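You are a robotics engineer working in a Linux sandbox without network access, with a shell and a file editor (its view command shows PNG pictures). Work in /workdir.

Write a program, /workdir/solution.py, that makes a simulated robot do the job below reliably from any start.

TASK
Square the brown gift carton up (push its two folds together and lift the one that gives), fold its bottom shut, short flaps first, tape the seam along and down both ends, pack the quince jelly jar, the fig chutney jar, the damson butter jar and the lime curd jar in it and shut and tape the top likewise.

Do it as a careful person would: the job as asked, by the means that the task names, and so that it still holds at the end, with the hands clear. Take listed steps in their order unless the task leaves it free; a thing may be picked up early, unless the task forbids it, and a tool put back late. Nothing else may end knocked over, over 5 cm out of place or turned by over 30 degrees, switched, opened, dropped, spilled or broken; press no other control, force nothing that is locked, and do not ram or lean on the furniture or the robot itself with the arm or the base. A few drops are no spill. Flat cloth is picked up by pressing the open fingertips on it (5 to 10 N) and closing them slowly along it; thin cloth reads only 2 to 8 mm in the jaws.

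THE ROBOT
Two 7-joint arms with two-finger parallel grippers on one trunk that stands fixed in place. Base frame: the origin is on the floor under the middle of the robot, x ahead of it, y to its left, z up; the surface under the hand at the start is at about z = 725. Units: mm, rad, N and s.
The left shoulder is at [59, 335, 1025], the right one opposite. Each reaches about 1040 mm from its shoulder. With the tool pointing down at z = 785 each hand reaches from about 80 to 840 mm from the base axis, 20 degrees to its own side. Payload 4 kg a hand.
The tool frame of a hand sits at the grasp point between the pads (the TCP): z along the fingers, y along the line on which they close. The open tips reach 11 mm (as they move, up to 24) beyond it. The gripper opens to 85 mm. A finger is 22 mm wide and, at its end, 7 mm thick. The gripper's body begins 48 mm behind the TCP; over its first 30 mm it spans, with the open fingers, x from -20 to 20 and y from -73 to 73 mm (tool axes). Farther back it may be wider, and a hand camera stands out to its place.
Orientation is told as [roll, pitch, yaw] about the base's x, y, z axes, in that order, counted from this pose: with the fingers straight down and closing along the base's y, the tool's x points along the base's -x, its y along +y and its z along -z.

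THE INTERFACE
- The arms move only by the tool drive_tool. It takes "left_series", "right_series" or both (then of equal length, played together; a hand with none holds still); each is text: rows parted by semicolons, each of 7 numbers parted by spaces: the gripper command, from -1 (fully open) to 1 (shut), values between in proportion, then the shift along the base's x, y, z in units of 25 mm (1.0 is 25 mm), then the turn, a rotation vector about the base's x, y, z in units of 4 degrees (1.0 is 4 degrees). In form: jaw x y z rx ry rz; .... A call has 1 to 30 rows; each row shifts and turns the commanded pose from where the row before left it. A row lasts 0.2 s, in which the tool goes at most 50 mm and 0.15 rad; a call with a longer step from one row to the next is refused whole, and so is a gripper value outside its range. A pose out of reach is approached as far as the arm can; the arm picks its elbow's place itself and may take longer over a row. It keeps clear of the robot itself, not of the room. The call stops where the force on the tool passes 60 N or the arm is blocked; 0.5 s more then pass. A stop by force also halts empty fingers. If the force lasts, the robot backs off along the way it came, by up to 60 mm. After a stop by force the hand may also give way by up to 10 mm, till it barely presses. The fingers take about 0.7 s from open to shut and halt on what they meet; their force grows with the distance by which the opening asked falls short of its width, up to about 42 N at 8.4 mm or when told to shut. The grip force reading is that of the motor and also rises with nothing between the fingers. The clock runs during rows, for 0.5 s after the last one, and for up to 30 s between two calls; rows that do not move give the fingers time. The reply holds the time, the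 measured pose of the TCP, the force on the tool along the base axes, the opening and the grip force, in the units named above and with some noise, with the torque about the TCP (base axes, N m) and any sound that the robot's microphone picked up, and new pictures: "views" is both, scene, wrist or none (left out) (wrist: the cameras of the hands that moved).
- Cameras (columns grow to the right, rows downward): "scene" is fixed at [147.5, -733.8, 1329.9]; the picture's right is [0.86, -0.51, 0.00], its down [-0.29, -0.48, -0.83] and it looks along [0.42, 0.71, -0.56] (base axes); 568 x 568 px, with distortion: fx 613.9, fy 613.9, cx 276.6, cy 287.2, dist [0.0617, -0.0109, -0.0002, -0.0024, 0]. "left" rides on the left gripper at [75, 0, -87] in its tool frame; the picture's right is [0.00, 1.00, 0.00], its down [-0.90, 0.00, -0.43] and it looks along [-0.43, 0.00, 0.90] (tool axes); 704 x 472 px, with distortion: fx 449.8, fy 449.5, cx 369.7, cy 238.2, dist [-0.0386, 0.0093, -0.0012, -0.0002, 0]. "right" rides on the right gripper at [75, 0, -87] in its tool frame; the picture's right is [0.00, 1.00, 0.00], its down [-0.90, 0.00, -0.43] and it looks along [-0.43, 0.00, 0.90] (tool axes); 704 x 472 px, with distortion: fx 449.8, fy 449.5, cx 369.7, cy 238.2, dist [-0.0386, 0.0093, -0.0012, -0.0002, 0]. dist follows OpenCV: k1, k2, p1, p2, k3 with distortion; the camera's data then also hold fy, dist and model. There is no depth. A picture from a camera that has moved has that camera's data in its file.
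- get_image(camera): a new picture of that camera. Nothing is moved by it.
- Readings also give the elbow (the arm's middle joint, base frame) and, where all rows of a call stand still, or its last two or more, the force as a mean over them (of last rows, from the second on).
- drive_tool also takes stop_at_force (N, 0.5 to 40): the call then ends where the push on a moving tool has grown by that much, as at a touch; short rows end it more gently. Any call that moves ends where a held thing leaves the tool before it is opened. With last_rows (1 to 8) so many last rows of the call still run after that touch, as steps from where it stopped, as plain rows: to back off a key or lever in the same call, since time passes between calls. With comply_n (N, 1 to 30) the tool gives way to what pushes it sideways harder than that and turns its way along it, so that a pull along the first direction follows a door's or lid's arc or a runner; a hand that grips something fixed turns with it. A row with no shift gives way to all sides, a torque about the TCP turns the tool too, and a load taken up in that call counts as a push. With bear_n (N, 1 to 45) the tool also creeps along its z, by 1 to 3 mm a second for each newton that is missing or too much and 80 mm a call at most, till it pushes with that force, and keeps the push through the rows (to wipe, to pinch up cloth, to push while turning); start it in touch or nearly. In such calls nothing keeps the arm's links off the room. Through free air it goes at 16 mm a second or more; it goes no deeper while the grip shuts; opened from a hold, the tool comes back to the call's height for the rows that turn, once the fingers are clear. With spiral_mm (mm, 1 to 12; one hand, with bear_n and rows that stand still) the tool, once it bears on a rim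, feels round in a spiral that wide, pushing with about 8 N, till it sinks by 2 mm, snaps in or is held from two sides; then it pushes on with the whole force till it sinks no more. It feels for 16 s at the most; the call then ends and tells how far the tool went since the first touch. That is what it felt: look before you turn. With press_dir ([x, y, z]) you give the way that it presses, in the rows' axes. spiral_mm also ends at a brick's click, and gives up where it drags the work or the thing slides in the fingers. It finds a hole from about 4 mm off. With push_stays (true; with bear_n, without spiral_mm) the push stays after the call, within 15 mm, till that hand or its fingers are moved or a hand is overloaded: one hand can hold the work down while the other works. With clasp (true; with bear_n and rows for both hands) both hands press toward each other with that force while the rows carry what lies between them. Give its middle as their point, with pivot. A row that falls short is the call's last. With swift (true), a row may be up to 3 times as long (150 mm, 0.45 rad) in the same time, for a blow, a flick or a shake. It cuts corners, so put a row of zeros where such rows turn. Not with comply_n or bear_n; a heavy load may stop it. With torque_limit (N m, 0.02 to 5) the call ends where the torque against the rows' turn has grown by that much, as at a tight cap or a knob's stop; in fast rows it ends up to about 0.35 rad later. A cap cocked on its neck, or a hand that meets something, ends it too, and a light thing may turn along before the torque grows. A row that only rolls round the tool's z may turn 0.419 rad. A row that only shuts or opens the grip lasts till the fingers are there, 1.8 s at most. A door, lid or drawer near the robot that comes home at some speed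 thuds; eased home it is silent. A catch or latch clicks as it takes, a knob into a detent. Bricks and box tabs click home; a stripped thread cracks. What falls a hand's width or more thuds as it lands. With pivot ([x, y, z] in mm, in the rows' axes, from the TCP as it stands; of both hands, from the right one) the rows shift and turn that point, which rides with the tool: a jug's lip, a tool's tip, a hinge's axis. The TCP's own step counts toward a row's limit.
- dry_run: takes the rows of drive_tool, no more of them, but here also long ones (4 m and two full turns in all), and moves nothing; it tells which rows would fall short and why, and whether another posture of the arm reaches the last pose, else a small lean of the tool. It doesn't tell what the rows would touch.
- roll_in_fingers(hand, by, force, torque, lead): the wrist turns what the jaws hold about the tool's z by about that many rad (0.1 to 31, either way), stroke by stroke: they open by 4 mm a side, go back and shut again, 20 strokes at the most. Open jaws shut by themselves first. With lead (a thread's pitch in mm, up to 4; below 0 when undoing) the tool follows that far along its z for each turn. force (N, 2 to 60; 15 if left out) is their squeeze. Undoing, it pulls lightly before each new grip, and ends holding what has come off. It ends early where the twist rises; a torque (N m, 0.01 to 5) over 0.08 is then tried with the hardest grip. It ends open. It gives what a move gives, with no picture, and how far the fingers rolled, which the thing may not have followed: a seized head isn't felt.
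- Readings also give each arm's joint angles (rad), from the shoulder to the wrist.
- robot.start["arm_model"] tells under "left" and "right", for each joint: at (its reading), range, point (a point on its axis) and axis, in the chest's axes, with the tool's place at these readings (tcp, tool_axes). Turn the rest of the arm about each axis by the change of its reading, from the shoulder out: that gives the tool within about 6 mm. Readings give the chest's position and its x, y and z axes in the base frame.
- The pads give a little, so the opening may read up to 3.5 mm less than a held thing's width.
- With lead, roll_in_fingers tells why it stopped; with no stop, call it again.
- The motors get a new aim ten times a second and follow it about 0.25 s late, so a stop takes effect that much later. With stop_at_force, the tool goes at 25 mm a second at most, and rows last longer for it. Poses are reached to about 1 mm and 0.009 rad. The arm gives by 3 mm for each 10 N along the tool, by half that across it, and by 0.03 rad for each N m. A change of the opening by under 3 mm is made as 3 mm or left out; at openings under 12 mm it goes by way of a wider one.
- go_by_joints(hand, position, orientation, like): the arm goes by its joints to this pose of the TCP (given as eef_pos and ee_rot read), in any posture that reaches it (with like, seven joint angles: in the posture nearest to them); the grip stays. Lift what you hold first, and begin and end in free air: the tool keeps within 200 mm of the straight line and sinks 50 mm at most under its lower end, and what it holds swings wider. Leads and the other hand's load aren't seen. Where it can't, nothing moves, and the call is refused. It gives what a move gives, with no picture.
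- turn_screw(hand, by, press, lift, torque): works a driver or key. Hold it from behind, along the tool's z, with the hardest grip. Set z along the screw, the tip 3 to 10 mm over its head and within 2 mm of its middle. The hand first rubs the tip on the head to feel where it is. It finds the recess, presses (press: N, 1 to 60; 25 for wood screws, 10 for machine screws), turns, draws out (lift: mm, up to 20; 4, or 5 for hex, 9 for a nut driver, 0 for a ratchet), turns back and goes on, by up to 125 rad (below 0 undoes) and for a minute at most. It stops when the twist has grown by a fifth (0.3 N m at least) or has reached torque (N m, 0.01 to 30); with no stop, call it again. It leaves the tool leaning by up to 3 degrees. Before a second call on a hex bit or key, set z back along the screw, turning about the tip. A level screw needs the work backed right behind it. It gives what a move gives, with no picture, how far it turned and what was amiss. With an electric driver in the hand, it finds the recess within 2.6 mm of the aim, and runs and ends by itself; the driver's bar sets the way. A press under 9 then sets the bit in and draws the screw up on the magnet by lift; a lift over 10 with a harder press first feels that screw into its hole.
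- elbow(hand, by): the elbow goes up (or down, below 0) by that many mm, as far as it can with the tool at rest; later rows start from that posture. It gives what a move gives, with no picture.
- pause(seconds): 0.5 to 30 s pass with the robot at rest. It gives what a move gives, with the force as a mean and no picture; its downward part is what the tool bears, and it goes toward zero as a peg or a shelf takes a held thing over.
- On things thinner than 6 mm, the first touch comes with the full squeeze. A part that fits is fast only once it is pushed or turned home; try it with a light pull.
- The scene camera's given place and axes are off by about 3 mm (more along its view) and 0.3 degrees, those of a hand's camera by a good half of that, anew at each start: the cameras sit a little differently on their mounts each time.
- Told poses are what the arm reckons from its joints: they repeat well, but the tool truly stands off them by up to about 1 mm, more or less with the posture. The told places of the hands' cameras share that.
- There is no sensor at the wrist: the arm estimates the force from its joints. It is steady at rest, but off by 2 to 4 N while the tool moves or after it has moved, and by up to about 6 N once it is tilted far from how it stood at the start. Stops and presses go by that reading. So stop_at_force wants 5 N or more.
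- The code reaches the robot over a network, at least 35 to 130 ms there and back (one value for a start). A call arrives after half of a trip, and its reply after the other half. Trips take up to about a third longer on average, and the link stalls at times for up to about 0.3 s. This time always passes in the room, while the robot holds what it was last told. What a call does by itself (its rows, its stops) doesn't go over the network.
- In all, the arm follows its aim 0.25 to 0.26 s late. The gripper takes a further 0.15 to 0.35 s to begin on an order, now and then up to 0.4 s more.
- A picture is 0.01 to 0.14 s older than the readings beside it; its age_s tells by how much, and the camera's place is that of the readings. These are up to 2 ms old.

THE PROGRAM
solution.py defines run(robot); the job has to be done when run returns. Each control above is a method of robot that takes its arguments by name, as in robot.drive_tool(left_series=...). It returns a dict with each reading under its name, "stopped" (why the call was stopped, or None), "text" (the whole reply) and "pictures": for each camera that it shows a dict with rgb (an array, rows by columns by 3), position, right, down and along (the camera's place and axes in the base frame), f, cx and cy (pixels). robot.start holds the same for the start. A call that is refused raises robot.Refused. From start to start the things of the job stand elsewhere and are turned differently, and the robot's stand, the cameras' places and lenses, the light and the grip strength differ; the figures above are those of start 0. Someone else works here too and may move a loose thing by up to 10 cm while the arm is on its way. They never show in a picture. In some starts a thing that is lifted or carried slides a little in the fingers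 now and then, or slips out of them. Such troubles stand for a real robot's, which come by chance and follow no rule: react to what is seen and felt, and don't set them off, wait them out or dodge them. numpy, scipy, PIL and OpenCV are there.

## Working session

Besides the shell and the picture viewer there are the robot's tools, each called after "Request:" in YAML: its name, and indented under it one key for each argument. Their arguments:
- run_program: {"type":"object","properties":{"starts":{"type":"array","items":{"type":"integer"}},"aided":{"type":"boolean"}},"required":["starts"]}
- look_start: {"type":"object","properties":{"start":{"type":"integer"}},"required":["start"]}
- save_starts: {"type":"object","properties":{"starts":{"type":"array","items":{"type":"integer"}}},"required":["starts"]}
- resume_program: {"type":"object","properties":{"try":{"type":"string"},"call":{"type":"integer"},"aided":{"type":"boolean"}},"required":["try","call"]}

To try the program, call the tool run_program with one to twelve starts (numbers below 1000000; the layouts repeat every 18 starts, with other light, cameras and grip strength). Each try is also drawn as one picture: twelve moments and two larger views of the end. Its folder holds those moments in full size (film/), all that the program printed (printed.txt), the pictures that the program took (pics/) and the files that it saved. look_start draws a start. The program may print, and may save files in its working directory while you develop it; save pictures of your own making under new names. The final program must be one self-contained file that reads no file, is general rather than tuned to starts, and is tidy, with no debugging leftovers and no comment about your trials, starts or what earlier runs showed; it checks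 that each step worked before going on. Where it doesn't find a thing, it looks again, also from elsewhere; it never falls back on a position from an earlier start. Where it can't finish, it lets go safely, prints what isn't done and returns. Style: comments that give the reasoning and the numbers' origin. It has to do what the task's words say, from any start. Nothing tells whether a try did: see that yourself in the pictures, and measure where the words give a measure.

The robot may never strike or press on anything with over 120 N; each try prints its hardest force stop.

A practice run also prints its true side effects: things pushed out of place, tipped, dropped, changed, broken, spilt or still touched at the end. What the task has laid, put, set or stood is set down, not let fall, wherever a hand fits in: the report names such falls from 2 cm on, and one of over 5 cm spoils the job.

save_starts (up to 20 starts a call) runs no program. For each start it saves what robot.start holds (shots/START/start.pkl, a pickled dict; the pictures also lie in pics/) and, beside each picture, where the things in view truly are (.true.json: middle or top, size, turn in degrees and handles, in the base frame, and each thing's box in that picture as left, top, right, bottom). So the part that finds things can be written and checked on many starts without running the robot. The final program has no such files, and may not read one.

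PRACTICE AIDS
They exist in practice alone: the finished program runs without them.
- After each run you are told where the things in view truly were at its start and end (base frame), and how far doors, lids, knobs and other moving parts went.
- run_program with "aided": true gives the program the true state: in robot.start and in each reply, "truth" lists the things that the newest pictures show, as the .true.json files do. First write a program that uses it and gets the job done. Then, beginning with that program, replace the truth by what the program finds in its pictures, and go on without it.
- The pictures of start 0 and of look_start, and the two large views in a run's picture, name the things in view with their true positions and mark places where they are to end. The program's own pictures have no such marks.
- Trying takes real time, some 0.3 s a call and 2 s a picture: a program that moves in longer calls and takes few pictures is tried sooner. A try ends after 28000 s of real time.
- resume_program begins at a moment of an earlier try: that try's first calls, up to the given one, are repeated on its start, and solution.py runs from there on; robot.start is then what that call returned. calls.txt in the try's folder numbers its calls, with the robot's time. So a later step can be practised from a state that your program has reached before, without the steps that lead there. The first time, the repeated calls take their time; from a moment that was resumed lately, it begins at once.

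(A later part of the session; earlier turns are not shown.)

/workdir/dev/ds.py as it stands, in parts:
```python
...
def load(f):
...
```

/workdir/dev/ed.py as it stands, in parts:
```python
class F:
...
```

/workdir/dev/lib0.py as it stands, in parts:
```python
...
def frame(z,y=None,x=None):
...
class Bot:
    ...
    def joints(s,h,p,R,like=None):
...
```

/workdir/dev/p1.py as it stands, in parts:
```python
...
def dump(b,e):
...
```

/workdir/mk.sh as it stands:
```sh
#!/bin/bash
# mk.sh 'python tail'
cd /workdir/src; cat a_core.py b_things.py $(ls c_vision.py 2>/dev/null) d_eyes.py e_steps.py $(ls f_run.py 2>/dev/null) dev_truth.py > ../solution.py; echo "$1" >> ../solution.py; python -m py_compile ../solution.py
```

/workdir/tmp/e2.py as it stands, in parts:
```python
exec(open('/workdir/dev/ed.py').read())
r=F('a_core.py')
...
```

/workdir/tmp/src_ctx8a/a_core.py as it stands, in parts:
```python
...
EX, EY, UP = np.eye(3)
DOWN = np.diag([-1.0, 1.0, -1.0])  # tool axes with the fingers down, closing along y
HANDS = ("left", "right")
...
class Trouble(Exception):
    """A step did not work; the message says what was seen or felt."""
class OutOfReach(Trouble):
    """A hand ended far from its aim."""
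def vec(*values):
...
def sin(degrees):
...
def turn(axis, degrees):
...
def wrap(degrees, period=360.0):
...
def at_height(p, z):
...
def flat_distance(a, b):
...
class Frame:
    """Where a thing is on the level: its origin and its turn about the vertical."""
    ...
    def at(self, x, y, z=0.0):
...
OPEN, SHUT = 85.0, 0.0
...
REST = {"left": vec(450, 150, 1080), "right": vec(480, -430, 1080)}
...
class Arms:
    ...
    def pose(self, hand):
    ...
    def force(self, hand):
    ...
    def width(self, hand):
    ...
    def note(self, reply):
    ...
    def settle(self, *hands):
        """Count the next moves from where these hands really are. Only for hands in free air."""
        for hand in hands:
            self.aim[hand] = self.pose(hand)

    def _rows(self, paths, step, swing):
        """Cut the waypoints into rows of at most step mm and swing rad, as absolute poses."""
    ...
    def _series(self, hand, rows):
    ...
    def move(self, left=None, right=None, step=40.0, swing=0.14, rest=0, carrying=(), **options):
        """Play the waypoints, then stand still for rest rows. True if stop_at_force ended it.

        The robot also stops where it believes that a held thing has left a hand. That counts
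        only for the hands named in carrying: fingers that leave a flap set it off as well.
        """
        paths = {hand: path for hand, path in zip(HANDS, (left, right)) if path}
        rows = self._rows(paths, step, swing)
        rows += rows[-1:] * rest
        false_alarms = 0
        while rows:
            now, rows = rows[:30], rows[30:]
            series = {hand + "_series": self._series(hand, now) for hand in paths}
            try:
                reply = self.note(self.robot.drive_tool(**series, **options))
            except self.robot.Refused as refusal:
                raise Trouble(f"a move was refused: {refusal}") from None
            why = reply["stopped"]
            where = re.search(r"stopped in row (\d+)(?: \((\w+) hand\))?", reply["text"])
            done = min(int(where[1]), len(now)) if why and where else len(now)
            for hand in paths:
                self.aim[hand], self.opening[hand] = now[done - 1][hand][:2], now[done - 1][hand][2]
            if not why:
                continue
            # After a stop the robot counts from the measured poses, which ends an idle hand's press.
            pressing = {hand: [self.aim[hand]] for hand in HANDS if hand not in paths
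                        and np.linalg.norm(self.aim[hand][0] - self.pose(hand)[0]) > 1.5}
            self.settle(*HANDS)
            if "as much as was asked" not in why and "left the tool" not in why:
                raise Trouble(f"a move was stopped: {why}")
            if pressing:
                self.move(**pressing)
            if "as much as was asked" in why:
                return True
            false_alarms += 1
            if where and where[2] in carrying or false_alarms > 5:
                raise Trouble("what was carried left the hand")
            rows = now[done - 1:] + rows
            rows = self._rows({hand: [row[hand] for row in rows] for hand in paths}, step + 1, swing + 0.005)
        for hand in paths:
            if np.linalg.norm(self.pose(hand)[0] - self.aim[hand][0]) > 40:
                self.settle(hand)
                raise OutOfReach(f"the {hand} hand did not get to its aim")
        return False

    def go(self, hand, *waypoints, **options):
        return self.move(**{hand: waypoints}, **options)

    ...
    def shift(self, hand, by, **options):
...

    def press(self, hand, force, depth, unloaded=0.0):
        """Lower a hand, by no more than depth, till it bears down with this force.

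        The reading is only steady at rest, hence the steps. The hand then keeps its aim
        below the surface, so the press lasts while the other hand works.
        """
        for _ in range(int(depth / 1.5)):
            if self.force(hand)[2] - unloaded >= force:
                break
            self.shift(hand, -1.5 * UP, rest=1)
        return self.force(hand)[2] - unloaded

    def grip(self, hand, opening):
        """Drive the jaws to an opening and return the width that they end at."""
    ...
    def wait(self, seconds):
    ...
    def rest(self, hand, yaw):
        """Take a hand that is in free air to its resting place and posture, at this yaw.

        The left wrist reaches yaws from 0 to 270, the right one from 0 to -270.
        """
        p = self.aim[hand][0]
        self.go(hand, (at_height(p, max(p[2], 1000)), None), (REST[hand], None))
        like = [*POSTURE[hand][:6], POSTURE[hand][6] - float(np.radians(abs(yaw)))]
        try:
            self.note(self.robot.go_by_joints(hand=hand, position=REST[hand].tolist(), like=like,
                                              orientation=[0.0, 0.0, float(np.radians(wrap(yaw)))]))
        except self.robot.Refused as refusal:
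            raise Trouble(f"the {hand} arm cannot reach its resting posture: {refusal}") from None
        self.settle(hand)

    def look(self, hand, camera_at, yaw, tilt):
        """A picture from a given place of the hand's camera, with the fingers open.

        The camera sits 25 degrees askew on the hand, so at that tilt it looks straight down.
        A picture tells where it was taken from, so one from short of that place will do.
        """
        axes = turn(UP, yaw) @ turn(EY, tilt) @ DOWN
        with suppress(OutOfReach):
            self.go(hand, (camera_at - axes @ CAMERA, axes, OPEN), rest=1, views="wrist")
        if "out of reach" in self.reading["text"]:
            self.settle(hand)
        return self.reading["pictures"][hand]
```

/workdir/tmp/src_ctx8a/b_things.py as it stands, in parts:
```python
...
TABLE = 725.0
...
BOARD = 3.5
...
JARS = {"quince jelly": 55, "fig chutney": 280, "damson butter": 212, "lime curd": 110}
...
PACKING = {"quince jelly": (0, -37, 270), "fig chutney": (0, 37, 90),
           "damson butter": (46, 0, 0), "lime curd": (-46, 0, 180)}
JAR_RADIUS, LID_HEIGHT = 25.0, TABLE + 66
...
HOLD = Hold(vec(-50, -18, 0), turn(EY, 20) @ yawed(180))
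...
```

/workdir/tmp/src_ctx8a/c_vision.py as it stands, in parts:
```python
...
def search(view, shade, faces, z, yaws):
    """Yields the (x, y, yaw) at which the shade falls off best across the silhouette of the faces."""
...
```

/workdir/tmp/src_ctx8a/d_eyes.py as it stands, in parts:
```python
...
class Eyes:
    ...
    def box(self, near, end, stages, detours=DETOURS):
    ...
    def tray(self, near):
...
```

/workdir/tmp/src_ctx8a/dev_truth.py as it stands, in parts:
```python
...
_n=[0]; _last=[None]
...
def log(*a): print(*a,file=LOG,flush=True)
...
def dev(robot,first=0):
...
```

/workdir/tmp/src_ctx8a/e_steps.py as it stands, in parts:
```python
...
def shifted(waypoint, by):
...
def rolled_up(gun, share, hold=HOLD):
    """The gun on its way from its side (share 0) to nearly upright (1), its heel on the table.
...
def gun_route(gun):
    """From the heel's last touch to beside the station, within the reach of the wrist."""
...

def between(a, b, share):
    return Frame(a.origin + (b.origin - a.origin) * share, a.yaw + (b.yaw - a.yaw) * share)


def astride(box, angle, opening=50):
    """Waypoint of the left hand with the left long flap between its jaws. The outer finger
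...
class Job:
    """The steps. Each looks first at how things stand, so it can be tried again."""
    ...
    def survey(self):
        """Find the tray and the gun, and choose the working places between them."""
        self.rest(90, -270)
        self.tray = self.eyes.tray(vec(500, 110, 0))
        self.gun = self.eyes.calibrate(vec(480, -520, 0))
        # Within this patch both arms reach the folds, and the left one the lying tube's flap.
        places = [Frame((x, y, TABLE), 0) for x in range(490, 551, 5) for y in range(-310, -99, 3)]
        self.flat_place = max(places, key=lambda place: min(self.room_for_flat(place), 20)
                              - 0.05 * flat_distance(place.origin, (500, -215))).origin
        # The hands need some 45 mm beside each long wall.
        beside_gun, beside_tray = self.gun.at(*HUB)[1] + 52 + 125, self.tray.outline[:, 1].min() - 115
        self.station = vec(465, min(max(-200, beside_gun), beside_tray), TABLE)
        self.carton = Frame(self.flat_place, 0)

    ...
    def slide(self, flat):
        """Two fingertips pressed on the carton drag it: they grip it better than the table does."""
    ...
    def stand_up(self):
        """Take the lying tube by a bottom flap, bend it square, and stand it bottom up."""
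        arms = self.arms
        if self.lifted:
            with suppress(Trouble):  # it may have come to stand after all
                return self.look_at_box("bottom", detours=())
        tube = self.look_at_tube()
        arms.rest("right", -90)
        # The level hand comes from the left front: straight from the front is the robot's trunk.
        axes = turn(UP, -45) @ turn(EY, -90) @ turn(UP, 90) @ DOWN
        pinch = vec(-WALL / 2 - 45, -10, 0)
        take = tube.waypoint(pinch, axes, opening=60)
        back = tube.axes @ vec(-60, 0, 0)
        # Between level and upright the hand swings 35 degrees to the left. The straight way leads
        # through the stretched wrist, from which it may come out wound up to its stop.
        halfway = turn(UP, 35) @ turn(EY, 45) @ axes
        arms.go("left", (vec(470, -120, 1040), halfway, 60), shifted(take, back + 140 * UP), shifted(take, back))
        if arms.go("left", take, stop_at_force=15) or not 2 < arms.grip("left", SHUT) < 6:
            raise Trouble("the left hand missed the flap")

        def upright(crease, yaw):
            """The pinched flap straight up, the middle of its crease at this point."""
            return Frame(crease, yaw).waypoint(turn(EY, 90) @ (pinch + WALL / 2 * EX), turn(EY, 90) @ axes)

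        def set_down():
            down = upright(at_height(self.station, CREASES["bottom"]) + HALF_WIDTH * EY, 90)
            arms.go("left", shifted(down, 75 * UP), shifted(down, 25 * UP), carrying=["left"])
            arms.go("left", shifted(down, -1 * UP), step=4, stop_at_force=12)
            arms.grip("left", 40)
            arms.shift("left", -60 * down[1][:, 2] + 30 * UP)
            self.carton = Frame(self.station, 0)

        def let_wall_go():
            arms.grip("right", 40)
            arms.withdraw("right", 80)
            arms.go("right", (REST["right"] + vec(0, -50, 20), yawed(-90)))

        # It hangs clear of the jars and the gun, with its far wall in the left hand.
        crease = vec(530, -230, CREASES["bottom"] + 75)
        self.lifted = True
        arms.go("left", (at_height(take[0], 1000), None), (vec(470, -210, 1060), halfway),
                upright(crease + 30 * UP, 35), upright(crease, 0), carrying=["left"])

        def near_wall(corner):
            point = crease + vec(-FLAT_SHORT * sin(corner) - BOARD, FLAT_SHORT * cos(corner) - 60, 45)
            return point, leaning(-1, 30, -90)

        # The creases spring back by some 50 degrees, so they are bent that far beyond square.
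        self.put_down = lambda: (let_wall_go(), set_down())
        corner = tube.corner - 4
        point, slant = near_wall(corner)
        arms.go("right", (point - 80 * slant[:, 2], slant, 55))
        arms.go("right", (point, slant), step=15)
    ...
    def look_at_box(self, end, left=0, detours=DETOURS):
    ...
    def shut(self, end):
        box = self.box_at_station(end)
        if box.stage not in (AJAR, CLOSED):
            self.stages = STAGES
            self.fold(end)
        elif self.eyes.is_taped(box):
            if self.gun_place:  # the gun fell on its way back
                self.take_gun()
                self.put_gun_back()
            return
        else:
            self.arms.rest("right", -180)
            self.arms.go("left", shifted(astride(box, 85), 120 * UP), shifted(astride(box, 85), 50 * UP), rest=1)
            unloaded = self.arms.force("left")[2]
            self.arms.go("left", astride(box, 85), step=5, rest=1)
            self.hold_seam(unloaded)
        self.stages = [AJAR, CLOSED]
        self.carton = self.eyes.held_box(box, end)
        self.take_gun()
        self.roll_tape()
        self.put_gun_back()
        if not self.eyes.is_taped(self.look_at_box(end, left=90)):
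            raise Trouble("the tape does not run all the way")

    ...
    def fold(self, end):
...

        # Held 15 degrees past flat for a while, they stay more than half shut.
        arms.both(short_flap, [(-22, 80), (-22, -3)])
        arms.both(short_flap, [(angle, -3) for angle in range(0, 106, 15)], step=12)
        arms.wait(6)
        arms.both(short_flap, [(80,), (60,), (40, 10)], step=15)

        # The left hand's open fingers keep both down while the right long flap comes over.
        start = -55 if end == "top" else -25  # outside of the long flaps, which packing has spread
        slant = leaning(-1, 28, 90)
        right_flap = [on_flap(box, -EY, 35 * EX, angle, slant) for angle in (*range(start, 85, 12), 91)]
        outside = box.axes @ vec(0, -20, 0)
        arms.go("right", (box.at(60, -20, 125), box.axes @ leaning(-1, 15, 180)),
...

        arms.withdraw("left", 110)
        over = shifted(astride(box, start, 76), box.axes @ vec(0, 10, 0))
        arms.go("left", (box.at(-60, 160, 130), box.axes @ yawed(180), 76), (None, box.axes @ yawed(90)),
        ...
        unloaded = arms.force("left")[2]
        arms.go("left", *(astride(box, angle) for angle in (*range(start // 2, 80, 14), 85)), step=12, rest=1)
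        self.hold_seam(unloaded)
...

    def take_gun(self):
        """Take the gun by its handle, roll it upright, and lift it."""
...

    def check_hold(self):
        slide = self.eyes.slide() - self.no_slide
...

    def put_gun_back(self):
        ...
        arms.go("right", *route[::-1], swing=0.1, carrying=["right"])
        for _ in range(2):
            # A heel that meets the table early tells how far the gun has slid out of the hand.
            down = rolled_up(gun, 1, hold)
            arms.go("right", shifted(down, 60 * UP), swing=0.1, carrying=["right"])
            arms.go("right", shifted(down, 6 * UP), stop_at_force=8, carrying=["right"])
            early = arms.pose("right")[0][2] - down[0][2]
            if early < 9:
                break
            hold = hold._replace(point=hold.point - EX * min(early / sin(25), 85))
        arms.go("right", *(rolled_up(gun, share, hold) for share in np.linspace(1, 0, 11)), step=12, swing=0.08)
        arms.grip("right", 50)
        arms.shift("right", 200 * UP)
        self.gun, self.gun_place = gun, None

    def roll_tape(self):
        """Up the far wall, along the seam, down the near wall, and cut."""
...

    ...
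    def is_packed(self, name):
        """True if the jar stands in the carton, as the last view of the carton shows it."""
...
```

```bash
cd /workdir; sed -n '/== (.square_up/,/== (.stand_up/p' runs/057_start31/log.txt | grep -v "rest:" | cut -c1-170 | head -60; grep -h "put_gun_back" runs/057_start{32,34,35,73,76,77,66,69}/log.txt | grep stopped | cut -c1-200
```

```text
== ('square_up', None) 13
[18] 58 line_up:890 L(450,150,1080) F0,1,-1 w85.1 R*(550,-130,1159) F1,-1,0 w85.1 Ty-0.14
#6 find_flat [540.7, -109.5, 725.0] 5.7  0.87 ERR [-1.6, -2.9, 0.0] -0.3
[19] 62 slide:908 L*(534,26,781) F1,1,-1 w0.0 R*(548,-245,781) F-0,2,-0 w0.0 Ty-0.2
[20] 63 slide:909 L*(534,26,765) F0,1,1 w0.0 R*(548,-245,765) F-0,0,0 w0.0 Ty-0.06
[21] 64 slide:911 L*(534,26,763) F0,1,0 w0.0 R(548,-245,765) F-0,0,0 w0.0 Ty-0.07
[22] 65 slide:911 L*(534,26,762) F1,1,0 w0.0 R(548,-245,765) F-0,0,0 w0.0 Ty-0.06
[23] 66 slide:911 L*(534,26,761) F1,1,-1 w0.0 R(548,-245,765) F-0,0,0 w0.0 Ty-0.06
[24] 67 slide:911 L*(534,26,760) F-0,1,2 w0.0 R(548,-245,765) F-0,0,0 w0.0 Ty-0.06
[25] 68 slide:911 L*(534,26,760) F-1,2,4 w0.0 R(548,-245,765) F-0,0,0 w0.0 Ty-0.06
[26] 69 slide:911 L*(534,26,760) F-1,2,6 w0.0 R(548,-245,765) F-0,0,0 w0.0 Ty-0.06
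[27] 70 slide:911 L*(534,26,759) F-2,3,9 w0.0 R(548,-245,765) F-0,0,0 w0.0 Ty-0.06
[28] 71 slide:911 L(534,26,759) F-2,3,9 w0.0 R*(548,-245,763) F-0,1,0 w0.0 Ty-0.16
[29] 72 slide:911 L(534,26,759) F-2,3,9 w0.0 R*(548,-245,763) F-0,0,3 w0.0 Ty-0.19
[30] 73 slide:911 L(534,26,759) F-2,2,9 w0.0 R*(548,-245,763) F-1,0,5 w0.0 Ty-0.18
[31] 74 slide:911 L(534,26,760) F-2,2,9 w0.0 R*(548,-245,763) F-2,-0,9 w0.0 Ty-0.16
[32] 76 slide:920 L*(556,33,759) F-4,-2,8 w0.0 R*(544,-238,763) F-1,-4,8 w0.0 Ty0.03
[33] 78 slide:921 L*(556,36,952) F1,-0,0 w0.0 R*(543,-236,952) F-0,-0,-1 w0.0 Ty-0.13
[38] 88 line_up:890 L(450,150,1080) F0,1,-1 w0.0 R*(550,-130,1160) F0,-1,0 w84.7 Ty-0.11
#7 find_flat [549.4, -101.8, 725.0] 0.2  0.9 ERR [-0.6, -2.8, 0.0] 0.2
[39] 91 push_folds:938 L*(549,83,777) F0,1,0 w0.0 R*(551,-287,779) F1,1,-0 w0.0 Ty0.09
[40] 92 push_folds:939 L*(549,84,759) F-0,-0,2 w0.0 R*(550,-286,762) F-0,2,3 w0.0 Ty-0.07
[41] 94 push_folds:940 L*(549,84,750) F-0,3,5 w0.0 R*(552,-285,755) F-1,4,12 w0.0 Ty0.15
== ('let_go', None) 41
[42] 96 let_go:836 L*(550,84,750) F2,1,3 w14.8 R(552,-285,755) F-1,4,12 w0.0 Ty0.16
[43] 97 let_go:838 L*(548,90,798) F1,2,0 w14.8 R(552,-285,755) F-1,4,12 w0.0 Ty0.15
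[44] 100 let_go:839 L*(549,89,1039) F-0,2,1 w14.8 R(552,-285,755) F-1,3,12 w0.0 Ty0.19
[45] 102 let_go:836 L(549,89,1039) F1,1,0 w14.8 R*(553,-285,756) F1,1,3 w14.8 Ty-0.01
[46] 103 let_go:838 L(549,89,1039) F1,1,0 w14.8 R*(551,-292,799) F0,1,-1 w14.8 Ty0.05
[47] 106 let_go:839 L(549,89,1039) F0,1,0 w14.8 R*(550,-292,1040) F-2,1,-1 w14.8 Ty-0.24
== ('square_up', None) 47
[52] 115 line_up:890 L(450,150,1080) F-1,1,-0 w14.8 R*(548,-133,1159) F-0,0,0 w85.1 Ty-0.22
#8 find_flat [548.8, -101.9, 725.0] 0.2  0.83 ERR [-1.2, -2.9, 0.0] 0.2
[53] 118 push_folds:938 L*(548,83,777) F1,0,-0 w0.0 R*(549,-287,777) F-0,0,1 w0.0 Ty-0.21
[54] 119 push_folds:939 L*(548,84,759) F-2,-1,2 w0.0 R*(549,-286,760) F1,1,0 w0.0 Ty0.11
[55] 121 push_folds:940 L*(548,83,750) F-1,2,6 w0.0 R*(549,-287,750) F1,1,4 w0.0 Ty0.1
[56] 122 push_folds:948 L*(548,80,751) F-0,1,1 w0.0 R*(548,-284,753) F-0,0,1 w0.0 Ty-0.17
[57] 123 push_folds:948 L*(548,80,752) F-0,1,1 w0.0 R*(548,-284,753) F-0,0,1 w0.0 Ty-0.18
[58] 125 push_folds:954 L*(549,76,752) F-1,7,3 w0.0 R*(549,-279,753) F-0,-8,0 w0.0 Ty-0.13
[59] 130 push_folds:960 L*(550,75,781) F-2,19,-1 w0.0 R*(549,-279,759) F0,-19,-4 w0.0 Ty0.02
[60] 132 push_folds:962 L*(550,72,794) F-1,23,3 w0.0 R*(549,-276,767) F-2,-22,-1 w0.0 Ty-0.17
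[61] 134 push_folds:978 L*(550,68,812) F-1,13,3 w0.0 R*(549,-272,801) F1,-12,0 w0.0 Ty0.02
[62] 135 push_folds:983 L*(548,60,834) F0,4,-1 w0.0 R*(548,-262,825) F0,-4,-1 w0.0 Ty-0.03
[63] 138 push_folds:983 L*(548,47,860) F-0,1,0 w0.0 R*(549,-233,858) F-1,-2,-1 w0.0 Ty-0.16
[64] 139 push_folds:983 L*(548,35,874) F1,2,2 w0.0 R*(549,-209,871) F1,-3,-1 w0.0 Ty-0.27
[65] 141 push_folds:983 L*(548,28,879) F1,2,1 w0.0 R*(549,-181,878) F1,-2,-2 w0.0 Ty-0.39
[66] 144 push_folds:983 L*(548,69,824) F-0,1,2 w0.0 R*(549,-186,878) F0,-1,-0 w0.0 Ty-0.06
[67] 146 push_folds:983 L*(548,84,771) F2,2,2 w0.0 R*(548,-190,880) F1,-0,-1 w0.0 Ty0.06
[68] 148 push_folds:983 L*(548,85,753) F-0,1,2 w0.0 R*(549,-220,868) F0,0,-0 w0.0 Ty0.06
[69] 150 push_folds:983 L*(548,91,753) F-1,-0,1 w0.0 R*(549,-250,848) F0,0,-1 w0.0 Ty0.1
[70] 153 push_folds:984 L*(548,131,972) F-0,1,0 w0.0 R*(548,-290,1068) F0,0,-1 w0.0 Ty0.13
[75] 162 look_at_tube:883 L(450,150,1080) F1,1,-0 w0.0 R*(549,-132,1140) F-0,-1,-0 w84.7 Ty-0.26
#9 find_tube [546.9, -89.8, 858.3] 0.5 corner 66 0.96 ERR [-0.1, -1.2, 0.3] -0.0
== ('stand_up', None) 75
```

```bash
cd /workdir; grep -E "^\[(1[89][0-9]|20[0-9]|21[0-2])\]" runs/057_start31/log.txt | cut -c1-330; grep -E "^(19[0-9]|20[0-9]|21[0-2]) " runs/057_start31/joints.txt | head -30
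```

```text
[180] 405 roll_tape:1240 L*(397,-97,914) F1,3,12 w0.0 R(518,-164,1096) F3,-1,3 w22.0 Ty-0.43
[181] 406 roll_tape:1240 L*(397,-97,914) F0,4,14 w0.0 R(518,-164,1096) F3,-1,3 w22.0 Ty-0.42
[182] 409 roll_tape:1242 L(397,-98,914) F0,3,14 w0.0 R*(442,-162,1098) F5,-0,5 w22.0 Ty-1.0 heard: rip
[183] 412 roll_tape:1242 L(397,-98,914) F1,3,14 w0.0 R*(366,-159,1084) F4,0,5 w22.4 Ty-1.23 heard: rip, rip
[184] 415 roll_tape:1242 L(397,-98,914) F1,3,14 w0.0 R*(311,-157,1068) F5,0,4 w22.4 Ty-1.39 heard: rip
[185] 419 roll_tape:1242 L(397,-98,914) F0,3,14 w0.0 R*(246,-155,1036) F3,-1,2 w22.4 Ty-1.28 heard: rip, rip
[186] 422 roll_tape:1242 L(397,-98,914) F1,3,14 w0.0 R*(199,-152,996) F3,1,1 w22.4 Ty-0.97 heard: rip
[187] 422 roll_tape:1242 L(397,-98,914) F0,3,14 w0.0 R*(200,-153,994) F3,1,1 w22.4 Ty-1.24
[188] 424 roll_tape:1242 L(397,-98,914) F1,3,14 w0.0 R*(200,-153,993) F3,1,2 w22.4 Ty-1.28
[189] 426 roll_tape:1244 L(397,-98,914) F0,3,14 w0.0 R*(183,-153,1002) F5,1,-4 w22.0 Ty-0.1 right hand out of reach, approached as far as the arm can: row 8 (row 8: joint 4 at its end (1 is at the shoulder); short by 3.0 mm and 0.0 rad)
[190] 427 roll_tape:1252 L(397,-98,914) F0,3,14 w0.0 R*(186,-152,1002) F4,2,-5 w22.0 Ty-0.31
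[191] 428 roll_tape:1255 L(397,-98,914) F0,3,14 w0.0 R*(188,-153,1002) F3,2,-3 w22.0 Ty-0.18
[192] 429 roll_tape:1255 L(397,-98,914) F1,3,14 w0.0 R*(189,-152,1002) F2,0,-3 w22.0 Ty-0.32
[193] 430 roll_tape:1255 L(397,-98,914) F0,3,14 w0.0 R*(190,-153,1002) F2,0,-3 w22.0 Ty-0.3
[194] 431 roll_tape:1255 L(397,-98,914) F0,3,14 w0.0 R*(192,-153,1002) F1,1,-4 w22.0 Ty-0.26
[195] 432 roll_tape:1255 L(397,-98,914) F1,3,14 w0.0 R*(194,-152,1002) F2,0,-3 w22.0 Ty-0.4
[196] 433 roll_tape:1255 L(397,-98,914) F1,3,14 w0.0 R*(195,-153,1003) F2,0,-3 w22.0 Ty-0.27
[197] 434 roll_tape:1255 L(397,-98,914) F0,3,14 w0.0 R*(197,-153,1002) F3,-0,-4 w22.0 Ty-0.12
[198] 434 roll_tape:1255 L(397,-98,914) F1,3,14 w0.0 R*(198,-153,1002) F2,1,-2 w22.0 Ty-0.48
[199] 436 roll_tape:1255 L(397,-98,914) F0,3,14 w0.0 R*(200,-153,1002) F2,1,-3 w22.0 Ty-0.61
[200] 436 roll_tape:1255 L(397,-98,914) F0,3,14 w0.0 R*(201,-154,1003) F2,1,-4 w22.0 Ty-0.42
[201] 437 roll_tape:1255 L(397,-98,914) F1,3,14 w0.0 R*(203,-153,1002) F2,1,-3 w22.0 Ty-0.55
[202] 438 roll_tape:1255 L(397,-98,914) F1,3,14 w0.0 R*(204,-153,1002) F1,1,-2 w22.0 Ty-0.76
[203] 440 roll_tape:1252 L(397,-98,914) F1,3,14 w0.0 R*(204,-153,989) F2,2,5 w22.8 Ty-1.59
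[204] 441 roll_tape:1252 L(397,-98,914) F1,3,14 w0.0 R*(204,-153,976) F3,1,4 w24.3 Ty-1.61 heard: rip
[205] 448 roll_tape:1258 L(397,-98,914) F0,3,14 w0.0 R*(314,-158,1079) F3,1,-4 w22.4 Ty-0.52 heard: rip
[206] 449 roll_tape:1262 L(397,-98,914) F1,3,14 w0.0 R*(323,-158,1079) F1,2,-4 w22.4 Ty-0.13
[207] 450 roll_tape:1262 L(397,-98,914) F1,2,14 w0.0 R*(325,-158,1080) F-2,1,-4 w22.4 Ty0.12
[208] 451 roll_tape:1262 L(397,-98,914) F1,2,14 w0.0 R*(328,-158,1079) F-1,0,-5 w22.8 Ty0.28 heard: rip
[209] 452 roll_tape:1262 L(397,-98,914) F1,2,14 w0.0 R*(331,-158,1079) F-2,2,-4 w23.2 Ty0.37
[210] 453 roll_tape:1262 L(397,-98,914) F1,2,14 w0.0 R*(334,-158,1080) F-2,1,-4 w23.6 Ty0.26
[211] 454 roll_tape:1263 L(397,-98,914) F1,2,14 w0.0 R*(299,-157,1082) F4,-0,-4 w22.0 Ty-0.56
[212] 455 put_gun_back:1179 L(397,-98,914) F0,2,14 w0.0 R*(298,-157,1156) F2,2,-5 w22.0 Ty-0.31
190 roll_tape:1252 -6,48,-63,109,29,19,120 -78,94,-72,144,-3,37,1
191 roll_tape:1255 -6,48,-63,109,29,19,120 -77,94,-72,144,-3,37,1
192 roll_tape:1255 -6,48,-63,109,29,19,120 -77,94,-72,144,-3,37,1
193 roll_tape:1255 -6,48,-63,109,29,19,120 -77,94,-72,144,-3,37,1
194 roll_tape:1255 -6,48,-63,109,29,19,120 -77,94,-73,144,-3,37,1
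195 roll_tape:1255 -6,48,-63,109,29,19,120 -77,94,-73,143,-3,38,1
196 roll_tape:1255 -6,48,-63,109,29,19,120 -77,93,-73,143,-4,38,1
197 roll_tape:1255 -6,48,-63,109,29,19,120 -77,93,-73,143,-4,38,1
198 roll_tape:1255 -6,48,-63,109,29,19,120 -76,93,-73,143,-4,38,1
199 roll_tape:1255 -6,48,-63,109,29,19,120 -76,93,-73,142,-4,38,1
200 roll_tape:1255 -6,48,-63,109,29,19,120 -76,93,-73,142,-4,38,1
201 roll_tape:1255 -6,48,-63,109,29,19,120 -76,93,-73,142,-4,39,1
202 roll_tape:1255 -6,48,-63,109,29,19,120 -76,93,-73,142,-4,38,1
203 roll_tape:1252 -6,48,-63,109,29,19,120 -76,95,-72,141,-1,39,1
204 roll_tape:1252 -6,48,-63,109,29,19,120 -76,96,-69,140,1,39,2
205 roll_tape:1258 -6,48,-63,109,29,19,120 -71,86,-76,133,-35,41,-28
206 roll_tape:1262 -6,48,-63,109,29,19,120 -70,86,-76,132,-36,42,-29
207 roll_tape:1262 -6,48,-63,109,29,19,120 -70,86,-76,131,-36,42,-29
208 roll_tape:1262 -6,48,-63,109,29,19,120 -69,86,-76,131,-36,43,-29
209 roll_tape:1262 -6,48,-63,109,29,19,120 -69,86,-76,130,-36,43,-29
210 roll_tape:1262 -6,48,-63,109,29,19,120 -69,85,-76,130,-36,43,-30
211 roll_tape:1263 -6,48,-63,109,29,19,120 -72,86,-77,136,-35,40,-28
212 put_gun_back:1179 -6,48,-63,109,29,19,120 -74,78,-89,135,-44,41,-34
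```

```bash
cd /workdir; cat > dev/jl.py <<'E'
import sys,glob,re,numpy as np
for d in sorted(glob.glob(sys.argv[1])):
    L=[l.split() for l in open(d+'/joints.txt')]
    q=np.array([[list(map(float,x.split(','))) for x in l[-2:]] for l in L]); w=[l[1] if len(l)>3 else '' for l in L]
    b=re.findall(r'find_box \w+ \[([\d.]+), ([-\d.]+)',open(d+'/log.txt').read())
    f=lambda h,j,s:(lambda k:f"{q[k,h,j]:.0f}@{w[k].split(':')[0][:9]}")(np.argmax(s*q[:,h,j]))
    n=open(d+'/log.txt').read().count('out of reach')
    print(d[5:],b[0] if b else '', 'R q4max',f(1,3,1),'q4min',f(1,3,-1),'q6max',f(1,5,1),'q2',f(1,1,1),'| L q4max',f(0,3,1),'q4min',f(0,3,-1),'q6max',f(0,5,1),'oor',n)
E
python dev/jl.py 'runs/05[67]*'; grep -h "out of reach" runs/057_start{32,34,35,73,76,77,66,69}/log.txt | cut -c1-260 | head; python - <<'E'
import json,glob
for f in sorted(glob.glob('/workdir/shots/*/'),key=lambda s:int(s.split('/')[-2]))[:18]:
    T={}
    for j in glob.glob(f+'**/*.true.json',recursive=True):
        d=json.load(open(j)); d=d if isinstance(d,list) else d.get('things',d)
        for t in d: T[t['name']]=t
    g=lambda n:(T[n]['centre'][:2],T[n].get('yaw')) if n in T else None
    print(f.split('/')[-2],'leaf',g('parcel leaflet'),T.get('parcel leaflet',{}).get('size'),'gun',g('red tape gun'),'tray',g('yellow jar tray'),'tub',g('shallow washing tub'))
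E
```

```text
056_start25 ('459.0', '-200.8') R q4max 145@take_gun q4min 43@survey q6max 117@survey q2 99@roll_tape | L q4max 132@stand_up q4min 27@pack q6max 106@stand_up oor 0
056_start26 ('455.4', '-201.0') R q4max 140@roll_tape q4min 43@survey q6max 118@survey q2 97@roll_tape | L q4max 123@rest q4min 28@pack q6max 97@rest oor 2
056_start27 ('459.7', '-200.0') R q4max 140@roll_tape q4min 37@survey q6max 118@survey q2 110@roll_tape | L q4max 129@stand_up q4min 27@pack q6max 104@stand_up oor 0
056_start28 ('466.0', '-200.5') R q4max 140@roll_tape q4min 43@survey q6max 118@survey q2 98@roll_tape | L q4max 123@rest q4min 27@pack q6max 97@stand_up oor 4
056_start29 ('455.2', '-199.9') R q4max 141@roll_tape q4min 43@survey q6max 117@survey q2 99@roll_tape | L q4max 123@rest q4min 28@pack q6max 100@stand_up oor 0
056_start31 ('452.4', '-201.4') R q4max 145@take_gun q4min 43@survey q6max 117@survey q2 67@push_fold | L q4max 127@stand_up q4min 45@let_go q6max 104@stand_up oor 4
056_start32  R q4max 79@rest q4min 43@survey q6max 118@survey q2 55@survey | L q4max 88@rest q4min 76@survey q6max 85@rest oor 5
056_start34 ('461.5', '-198.5') R q4max 137@take_gun q4min 43@survey q6max 118@survey q2 96@take_gun | L q4max 127@stand_up q4min 44@let_go q6max 104@stand_up oor 1
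056_start35  R q4max 79@rest q4min 43@survey q6max 118@survey q2 55@survey | L q4max 88@rest q4min 76@survey q6max 86@rest oor 5
057_start31 ('460.7', '-161.0') R q4max 145@roll_tape q4min 48@shut q6max 118@rest q2 104@put_gun_b | L q4max 136@stand_up q4min 56@let_go q6max 114@stand_up oor 12
057_start32 ('458.8', '-197.4') R q4max 141@roll_tape q4min 50@survey q6max 114@rest q2 101@roll_tape | L q4max 123@rest q4min 30@pack q6max 99@stand_up oor 0
057_start34 ('460.7', '-199.5') R q4max 142@roll_tape q4min 51@shut q6max 113@rest q2 98@roll_tape | L q4max 127@stand_up q4min 26@pack q6max 102@stand_up oor 0
057_start35 ('456.1', '-202.2') R q4max 141@roll_tape q4min 50@survey q6max 114@rest q2 99@roll_tape | L q4max 122@rest q4min 28@pack q6max 97@pack oor 0
057_start66 ('462.5', '-200.8') R q4max 140@roll_tape q4min 51@shut q6max 112@rest q2 105@roll_tape | L q4max 127@stand_up q4min 28@pack q6max 103@stand_up oor 0
057_start69 ('461.1', '-219.5') R q4max 137@roll_tape q4min 51@shut q6max 113@rest q2 96@turn_over | L q4max 123@rest q4min 14@pack q6max 102@pack oor 0
057_start73 ('462.5', '-197.2') R q4max 140@roll_tape q4min 43@line_up q6max 113@rest q2 100@roll_tape | L q4max 123@rest q4min 30@pack q6max 96@pack oor 0
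057_start76 ('459.9', '-198.6') R q4max 141@roll_tape q4min 50@shut q6max 111@rest q2 96@turn_over | L q4max 129@pack q4min 29@pack q6max 99@stand_up oor 0
057_start77 ('456.8', '-199.4') R q4max 141@roll_tape q4min 52@shut q6max 114@rest q2 101@roll_tape | L q4max 129@pack q4min 26@pack q6max 103@stand_up oor 0
057_start78 ('462.2', '-201.0') R q4max 140@roll_tape q4min 42@let_go q6max 118@let_go q2 96@turn_over | L q4max 132@pack q4min 25@pack q6max 98@pack oor 11
0 leaf None None gun None tray ([531.0, 95.0], -132.0) tub None
1 leaf None None gun None tray ([551.0, 89.0], 172.0) tub None
2 leaf ([830.0, -250.0], -90.0) [420.0, 193.0, 265.0] gun None tray ([398.0, 116.0], -169.0) tub None
3 leaf ([771.0, -58.0], -89.0) [420.0, 193.0, 265.0] gun ([429.0, -421.0], -14.0) tray ([512.0, 163.0], -162.0) tub None
4 leaf ([782.0, -164.0], -93.0) [420.0, 193.0, 265.0] gun None tray None tub None
5 leaf None None gun None tray ([454.0, 174.0], 22.0) tub None
6 leaf ([830.0, -283.0], -87.0) [420.0, 193.0, 265.0] gun None tray ([409.0, 127.0], 5.0) tub None
7 leaf None None gun None tray ([481.0, 196.0], 76.0) tub ([620.0, 465.0], 0.0)
8 leaf ([768.0, -193.0], -98.0) [420.0, 193.0, 265.0] gun None tray ([497.0, 103.0], -106.0) tub None
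9 leaf None None gun None tray ([602.0, 135.0], -88.0) tub None
10 leaf None None gun None tray ([424.0, 112.0], 102.0) tub None
11 leaf None None gun None tray ([578.0, 139.0], -62.0) tub None
12 leaf None None gun ([525.0, -447.0], -27.0) tray None tub None
13 leaf ([835.0, -118.0], -105.0) [420.0, 193.0, 265.0] gun None tray None tub None
14 leaf None None gun ([520.0, -514.0], -3.0) tray ([538.0, 95.0], -78.0) tub None
15 leaf None None gun ([417.0, -553.0], -2.0) tray ([544.0, 13.0], 108.0) tub None
16 leaf None None gun ([468.0, -471.0], 5.0) tray ([597.0, 133.0], -85.0) tub None
17 leaf None None gun None tray ([450.0, 99.0], -111.0) tub None
```

```bash
cd /workdir; cat > tmp/e3.py <<'E'
exec(open('/workdir/dev/ed.py').read())
r=F('a_core.py')
r.between('        rows = self._rows(paths, step, swing)\n        rows += rows','    def go(self','''        rows = self._rows(paths, step, swing)
        rows += rows[-1:] * rest
        goal, false_alarms = rows[-1], 0
        while rows:
            now, rows = rows[:30], rows[30:]
            series = {hand + "_series": self._series(hand, now) for hand in paths}
            try:
                reply = self.note(self.robot.drive_tool(**series, **options))
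            except self.robot.Refused as refusal:
                raise Trouble(f"a move was refused: {refusal}") from None
            why = reply["stopped"]
            where = re.search(r"stopped in row (\\d+)(?: \\((\\w+) hand\\))?", reply["text"])
            done = min(int(where[1]), len(now)) if why and where else len(now)
            for hand in paths:
                self.aim[hand], self.opening[hand] = now[done - 1][hand][:2], now[done - 1][hand][2]
                if f"{hand} hand out of reach" in reply["text"]:
                    self.settle(hand)
            if why:
                # After a stop the robot counts from the measured poses, which ends an idle hand's press.
                pressing = {hand: [self.aim[hand]] for hand in HANDS if hand not in paths
                            and np.linalg.norm(self.aim[hand][0] - self.pose(hand)[0]) > 1.5}
                self.settle(*HANDS)
                if "as much as was asked" not in why and "left the tool" not in why:
                    raise Trouble(f"a move was stopped: {why}")
                if pressing:
                    self.move(**pressing)
                if "as much as was asked" in why:
                    return True
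                false_alarms += 1
                if where and where[2] in carrying or false_alarms > 5:
                    raise Trouble("what was carried left the hand")
                rows = now[done - 1:] + rows
            rows = self._rows({hand: [row[hand] for row in rows] for hand in paths}, step + 1, swing + 0.005)
        for hand in paths:
            if np.linalg.norm(self.pose(hand)[0] - goal[hand][0]) > 40:
                self.settle(hand)
                raise OutOfReach(f"the {hand} hand did not get to its aim")
        return False

''')
r('"""Count the next moves from where these hands really are. Only for hands in free air."""','"""Count the next moves from where these hands really are, as the robot does after a stop."""')
r('def press(self, hand, force, depth, unloaded=0.0):','def press(self, hand, force, depth, unloaded, step=1.5):')
r('range(int(depth / 1.5))','range(int(depth / step))')
r('self.shift(hand, -1.5 * UP, rest=1)','self.shift(hand, -step * UP, rest=1)')
r('''        self.go(hand, (at_height(p, max(p[2], 1000)), None), (REST[hand], None))
''','''        with suppress(OutOfReach):  # a hand left at an odd angle goes the rest by its joints
            self.go(hand, (at_height(p, max(p[2], 1000)), None), (REST[hand], None))
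''')
r('''        if "out of reach" in self.reading["text"]:
            self.settle(hand)
''','')
r=F('e_steps.py')
r('range(-310, -99, 3)','range(-310, -79, 3)')
r('''        self.station = vec(465, min(max(-200, beside_gun), beside_tray), TABLE)
''','''        y = min(max(-200, beside_gun), beside_tray)
        # Any nearer, and the right elbow cannot bend enough to take the gun down the near wall.
        self.station = vec(478 + 0.5 * (y + 200), y, TABLE)
''')
r('''            if self.gun_place:  # the gun fell on its way back
                self.take_gun()
                self.put_gun_back()
            return
''','''            return self.tidy_gun()
''')
r('''        self.put_gun_back()
        if not self.eyes.is_taped''','''        self.put_gun_back()
        self.arms.rest("left", 90)
        self.tidy_gun()
        if not self.eyes.is_taped''')
r('''        start = -55 if end == "top" else -25  # outside of the long flaps, which packing has spread
''','''        left_start, right_start = (min(int(angle), -7) - 18 for angle in box.flaps[1::2])  # outside of them
''')
r('(*range(start, 85, 12), 91)','(*range(right_start, 85, 12), 91)')
r('astride(box, start, 76)','astride(box, left_start, 76)')
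r('(*range(start // 2, 80, 14), 85)','(*range(left_start + 14, 80, 14), 85)')
r.between('    def take_gun(self):','    def check_hold','''    def look_at_gun(self):
        self.arms.rest("right", -180)
        self.gun = self.eyes.gun(self.gun.origin)
        return self.gun

    def grip_gun(self):
        """Shut the right hand on the handle of the lying gun, and return the gun's frame."""
        arms = self.arms
        for _ in range(3):
            gun = self.gun = self.eyes.gun(self.look_at_gun().origin, height=980)
            take = (*rolled_up(gun, 0), 50)
            arms.go("right", shifted(take, 60 * UP))
            if not arms.go("right", take, stop_at_force=15) and 19 < arms.grip("right", SHUT) < 26:
                return gun
            self.leave_gun()
        raise Trouble("the right hand misses the gun's handle")

    def leave_gun(self):
        self.arms.grip("right", 50)
        self.arms.shift("right", 200 * UP)

    def tidy_gun(self):
        """A gun that has slipped lies away from its place, and is slid back there."""
        place = self.gun_place
        for _ in range(4 if place else 0):
            gun = self.look_at_gun()
            if flat_distance(gun.origin, place.origin) < 20 and abs(wrap(gun.yaw - place.yaw)) < 10:
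                self.gun_place = None
                return
            gun = self.grip_gun()
            self.arms.go("right", *(rolled_up(between(gun, place, t), 0) for t in np.linspace(0, 1, 9)),
                         step=12, swing=0.08)
            self.leave_gun()
            self.gun = place
        if place:
            raise Trouble("the gun does not get back to its place")

    def take_gun(self):
        """Take the gun by its handle, roll it upright, and lift it."""
        self.tidy_gun()
        gun = self.gun_place = self.grip_gun()
        # The gun still lies flat, so whatever this first picture shows is the camera's own error.
        self.hold, self.no_slide = HOLD, self.eyes.slide()
        self.arms.go("right", *(rolled_up(gun, share) for share in np.linspace(0, 1, 11)[1:]),
                     *gun_route(gun), swing=0.08, carrying=["right"])
        self.put_down = self.put_gun_back

''')
r.between('        for _ in range(2):\n            # A heel that','    def roll_tape','''        # A heel that meets the table early tells how far the gun has slid out of the hand.
        down = rolled_up(gun, 1, hold)
        arms.go("right", shifted(down, 60 * UP), swing=0.1, rest=2, carrying=["right"])
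        arms.press("right", 5, depth=50, unloaded=arms.force("right")[2], step=5)
        early = arms.aim["right"][0][2] - down[0][2]
        if early > 12:
            hold = hold._replace(point=hold.point - EX * min(early / sin(25), 85))
            arms.go("right", shifted(rolled_up(gun, 1, hold), 20 * UP), carrying=["right"])
        arms.go("right", *(rolled_up(gun, share, hold) for share in np.linspace(1, 0, 11)), step=12, swing=0.08)
        self.leave_gun()

''')
r.between('        arms.rest("right", -90)\n        yaw += box.yaw',None,'''        arms.rest("right", -90)
        near = self.tray.jars.get(name, self.tray.origin)
        # Beside the carton's spread flap the hand only fits with its flat side toward it.
        take_yaw = yaw if near[1] - box.origin[1] > 235 else 270
        arms.rest("left", take_yaw)
        jar = self.eyes.jar(name, near, take_yaw)
        # The hand leans toward its camera, away from the flap behind it.
        turning = [turn(UP, angle) @ turn(EY, -8) @ DOWN for angle in np.linspace(take_yaw, yaw + box.yaw, 4)]
        take, axes = at_height(jar.origin, LID_HEIGHT - 13), turning[-1]
        arms.go("left", (take + 50 * UP, turning[0], 72))
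        if arms.go("left", (take, None), stop_at_force=12) or not 46 < arms.grip("left", 45) < 53:
            raise Trouble(f"the left hand missed the {name} jar")

        def put_back():
            if arms.width("left") > 46:
                arms.go("left", (at_height(arms.aim["left"][0], 990), None), (at_height(take, 990), None))
                self.set_jar_down(take)

        self.put_down = put_back
        place = at_height(box.at(x, y), take[2] + BOARD)
        over = (at_height(box.origin, 990), turn(EX, -15) @ axes)
        arms.go("left", *((at_height(take, 990), turned) for turned in turning), over,
                (at_height((box.origin + place) / 2, 900), axes), carrying=["left"])
        self.set_jar_down(place)
        arms.go("left", over)
        self.look_at_box("top", left=yaw)
        if not self.is_packed(name):
            raise Trouble(f"the {name} jar does not stand in the carton")

    def set_jar_down(self, place):
        """Feeling for the last 25 mm, in case the jar has slid down in the fingers."""
        arms = self.arms
        arms.go("left", (place + 70 * UP, None), (place + 25 * UP, None), rest=2, carrying=["left"])
        arms.press("left", 6, depth=33, unloaded=arms.force("left")[2], step=3)
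        self.put_down = None
        arms.grip("left", 62)
        arms.go("left", (place + 60 * UP, None))
''')
r('''def between(a, b, share):
    return Frame(a.origin + (b.origin - a.origin) * share, a.yaw + (b.yaw - a.yaw) * share)''','''def between(a, b, share):
    return Frame(a.origin + (b.origin - a.origin) * share, a.yaw + wrap(b.yaw - a.yaw) * share)''')
E
python tmp/e3.py && ./mk.sh '' && grep -n "press(" src/*.py; python - <<'E'
import pickle
S=pickle.load(open('/workdir/shots/0/start.pkl','rb'))
for h in('left','right'):
    m=S['arm_model'][h]; print(h,m if not isinstance(m,dict) else {k:(v if k!='joints' else [j['range'] for j in v]) for k,v in m.items()})
E
```

```text
src/a_core.py:243:    def press(self, hand, force, depth, unloaded, step=1.5):
src/a_core.py:269:        with suppress(OutOfReach):  # a hand left at an odd angle goes the rest by its joints
src/a_core.py:286:        with suppress(OutOfReach):
src/e_steps.py:93:            with suppress(Trouble):
src/e_steps.py:96:            with suppress(Trouble):
src/e_steps.py:138:            with suppress(Trouble):  # the try before may have opened it after all
src/e_steps.py:174:            if arms.press(hand, 7, depth=14, unloaded=arms.force(hand)[2]) < 4:
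src/e_steps.py:254:            with suppress(Trouble):  # it may have come to stand after all
src/e_steps.py:360:        if self.arms.press("left", 13, depth=21, unloaded=unloaded) < 8:
src/e_steps.py:394:        if arms.press("right", 19, depth=16, unloaded=unloaded) < 12:
src/e_steps.py:475:        arms.press("right", 5, depth=50, unloaded=arms.force("right")[2], step=5)
src/e_steps.py:525:        arms.press("left", 12, depth=18, unloaded=arms.force("left")[2])
src/e_steps.py:568:            with suppress(Trouble):  # it may have come to stand on its bottom after all
src/e_steps.py:651:        arms.press("left", 6, depth=33, unloaded=arms.force("left")[2], step=3)
src/f_run.py:23:    with suppress(Trouble):
left {'at': [-0.11554, 0.42289, -0.56636, 1.43431, 0.22742, 1.34896, 2.67891], 'range': [[-3.05433, 3.05433], [-2.19911, 2.19911], [-3.05433, 3.05433], [0.03491, 2.53073], [-3.05433, 3.05433], [-2.04204, 2.04204], [-3.05433, 3.05433]], 'point': [[60.0, 330.0, -128.4], [59.4, 335.3, 0.0], [144.4, 351.6, 191.8], [227.7, 355.9, 385.1], [407.4, 259.7, 340.9], [499.9, 213.6, 317.7], [500.0, 213.4, 150.2]], 'axis': [[0.0, 0.0, -1.0], [-0.1152, 0.9933, 0.0], [0.4077, 0.0473, 0.9119], [0.3889, 0.8946, -0.2202], [0.874, -0.4338, -0.219], [0.4446, 0.8957, -0.0002], [0.0009, -0.0007, -1.0]], 'slides': [False, False, False, False, False, False, False], 'tcp': [500.1, 213.3, 8.2], 'tool_axes': [[-1.0, -0.002, -0.0009], [-0.002, 1.0, -0.0007], [0.0009, -0.0007, -1.0]]}
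right {'at': [-0.42324, 0.54454, -1.1198, 1.38527, 0.4873, 1.50814, 2.48046], 'range': [[-3.05433, 3.05433], [-2.19911, 2.19911], [-3.05433, 3.05433], [0.03491, 2.53073], [-3.05433, 3.05433], [-2.04204, 2.04204], [-3.05433, 3.05433]], 'point': [[60.0, -330.0, -128.4], [57.8, -334.9, 0.0], [154.5, -385.5, 180.0], [250.6, -425.7, 362.9], [410.7, -292.6, 352.5], [493.7, -227.1, 345.7], [493.6, -227.3, 178.3]], 'axis': [[0.0, 0.0, 1.0], [0.4108, 0.9117, 0.0], [-0.4723, 0.2128, -0.8554], [-0.5229, 0.7136, 0.4662], [-0.7845, -0.6168, 0.0641], [-0.6181, 0.7861, -0.0013], [0.0004, 0.0019, 1.0]], 'slides': [False, False, False, False, False, False, False], 'tcp': [493.5, -227.6, 36.2], 'tool_axes': [[-1.0, -0.0052, 0.0004], [-0.0052, 1.0, -0.0019], [-0.0004, -0.0019, -1.0]]}
```

```bash
cd /workdir; grep -n "==" runs/057_start32/log.txt runs/057_start76/log.txt runs/057_start35/log.txt| grep -E "pack., .quince"; cat > dev/tail_drop.py <<'E'
import random
def snap(job,tag,hand='left',at=None,yaw=90,tilt=25):
    a=job.arms; v=a.look(hand,at,yaw,tilt); d=dict(v); d['rgb']=cv2.imencode('.png',v['rgb'][:,:,::-1])[1]; _n[0]+=1
    pickle.dump(('lying',[tag],{},d),open(f'look_{_n[0]:02d}.pkl','wb')); return v['truth']
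def run(robot):
    job=Job(dev(robot)); a=job.arms; random.seed(int(robot.start['left_eef_pos'][0]*10))
    job.rest(90,-90)
    T=snap(job,'all',at=vec(500,110,1250)); mid=vec(*T['yellow jar tray']['centre']); up={n:T[n+' jar']['centre'] for n in JARS}
    for rnd in range(4):
        for name in JARS:
            if name not in up: continue
            yaw=PACKING[name][2]; a.rest('left',yaw); axes=turn(UP,yaw)@turn(EY,-8)@DOWN; take=at_height(up[name],LID_HEIGHT-13)
            a.go('left',(take+110*UP,axes,72),(take+50*UP,axes))
            if a.go('left',(take,axes),stop_at_force=12) or not 46<a.grip('left',45)<53:
                print('miss',name); a.grip('left',72); a.shift('left',150*UP); del up[name]; continue
            h=random.uniform(20,70)
            try: a.go('left',(take+h*UP,None),(at_height(take,990),None,56))
            except Trouble as t: print(t)
            a.wait(3); a.rest('left',90)
            T=snap(job,name,at=at_height(mid,1300)); j=T.get(name+' jar')
            print(rnd,name[:4],f'h{h:.0f}',j and (np.round(vec(*j['centre'])-take)[:2].tolist(),j['centre'][2],j.get('tilt')))
            for n in list(up):
                j=T.get(n+' jar')
                if j and not j.get('tilt'): up[n]=j['centre']
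                else: del up[n]
    for n in JARS:
        j=T.get(n+' jar')
        if j and j.get('tilt'):
            print(j)
            for yaw,z in((90,1100),(270,1000)):
                a.rest('left',yaw); snap(job,n,at=at_height(j['centre'],z),yaw=yaw)
E
./mk.sh "$(cat dev/tail_drop.py)"
```

```text
runs/057_start32/log.txt:289:== ('pack', 'quince jelly') 252
runs/057_start76/log.txt:289:== ('pack', 'quince jelly') 247
runs/057_start35/log.txt:290:== ('pack', 'quince jelly') 249
```

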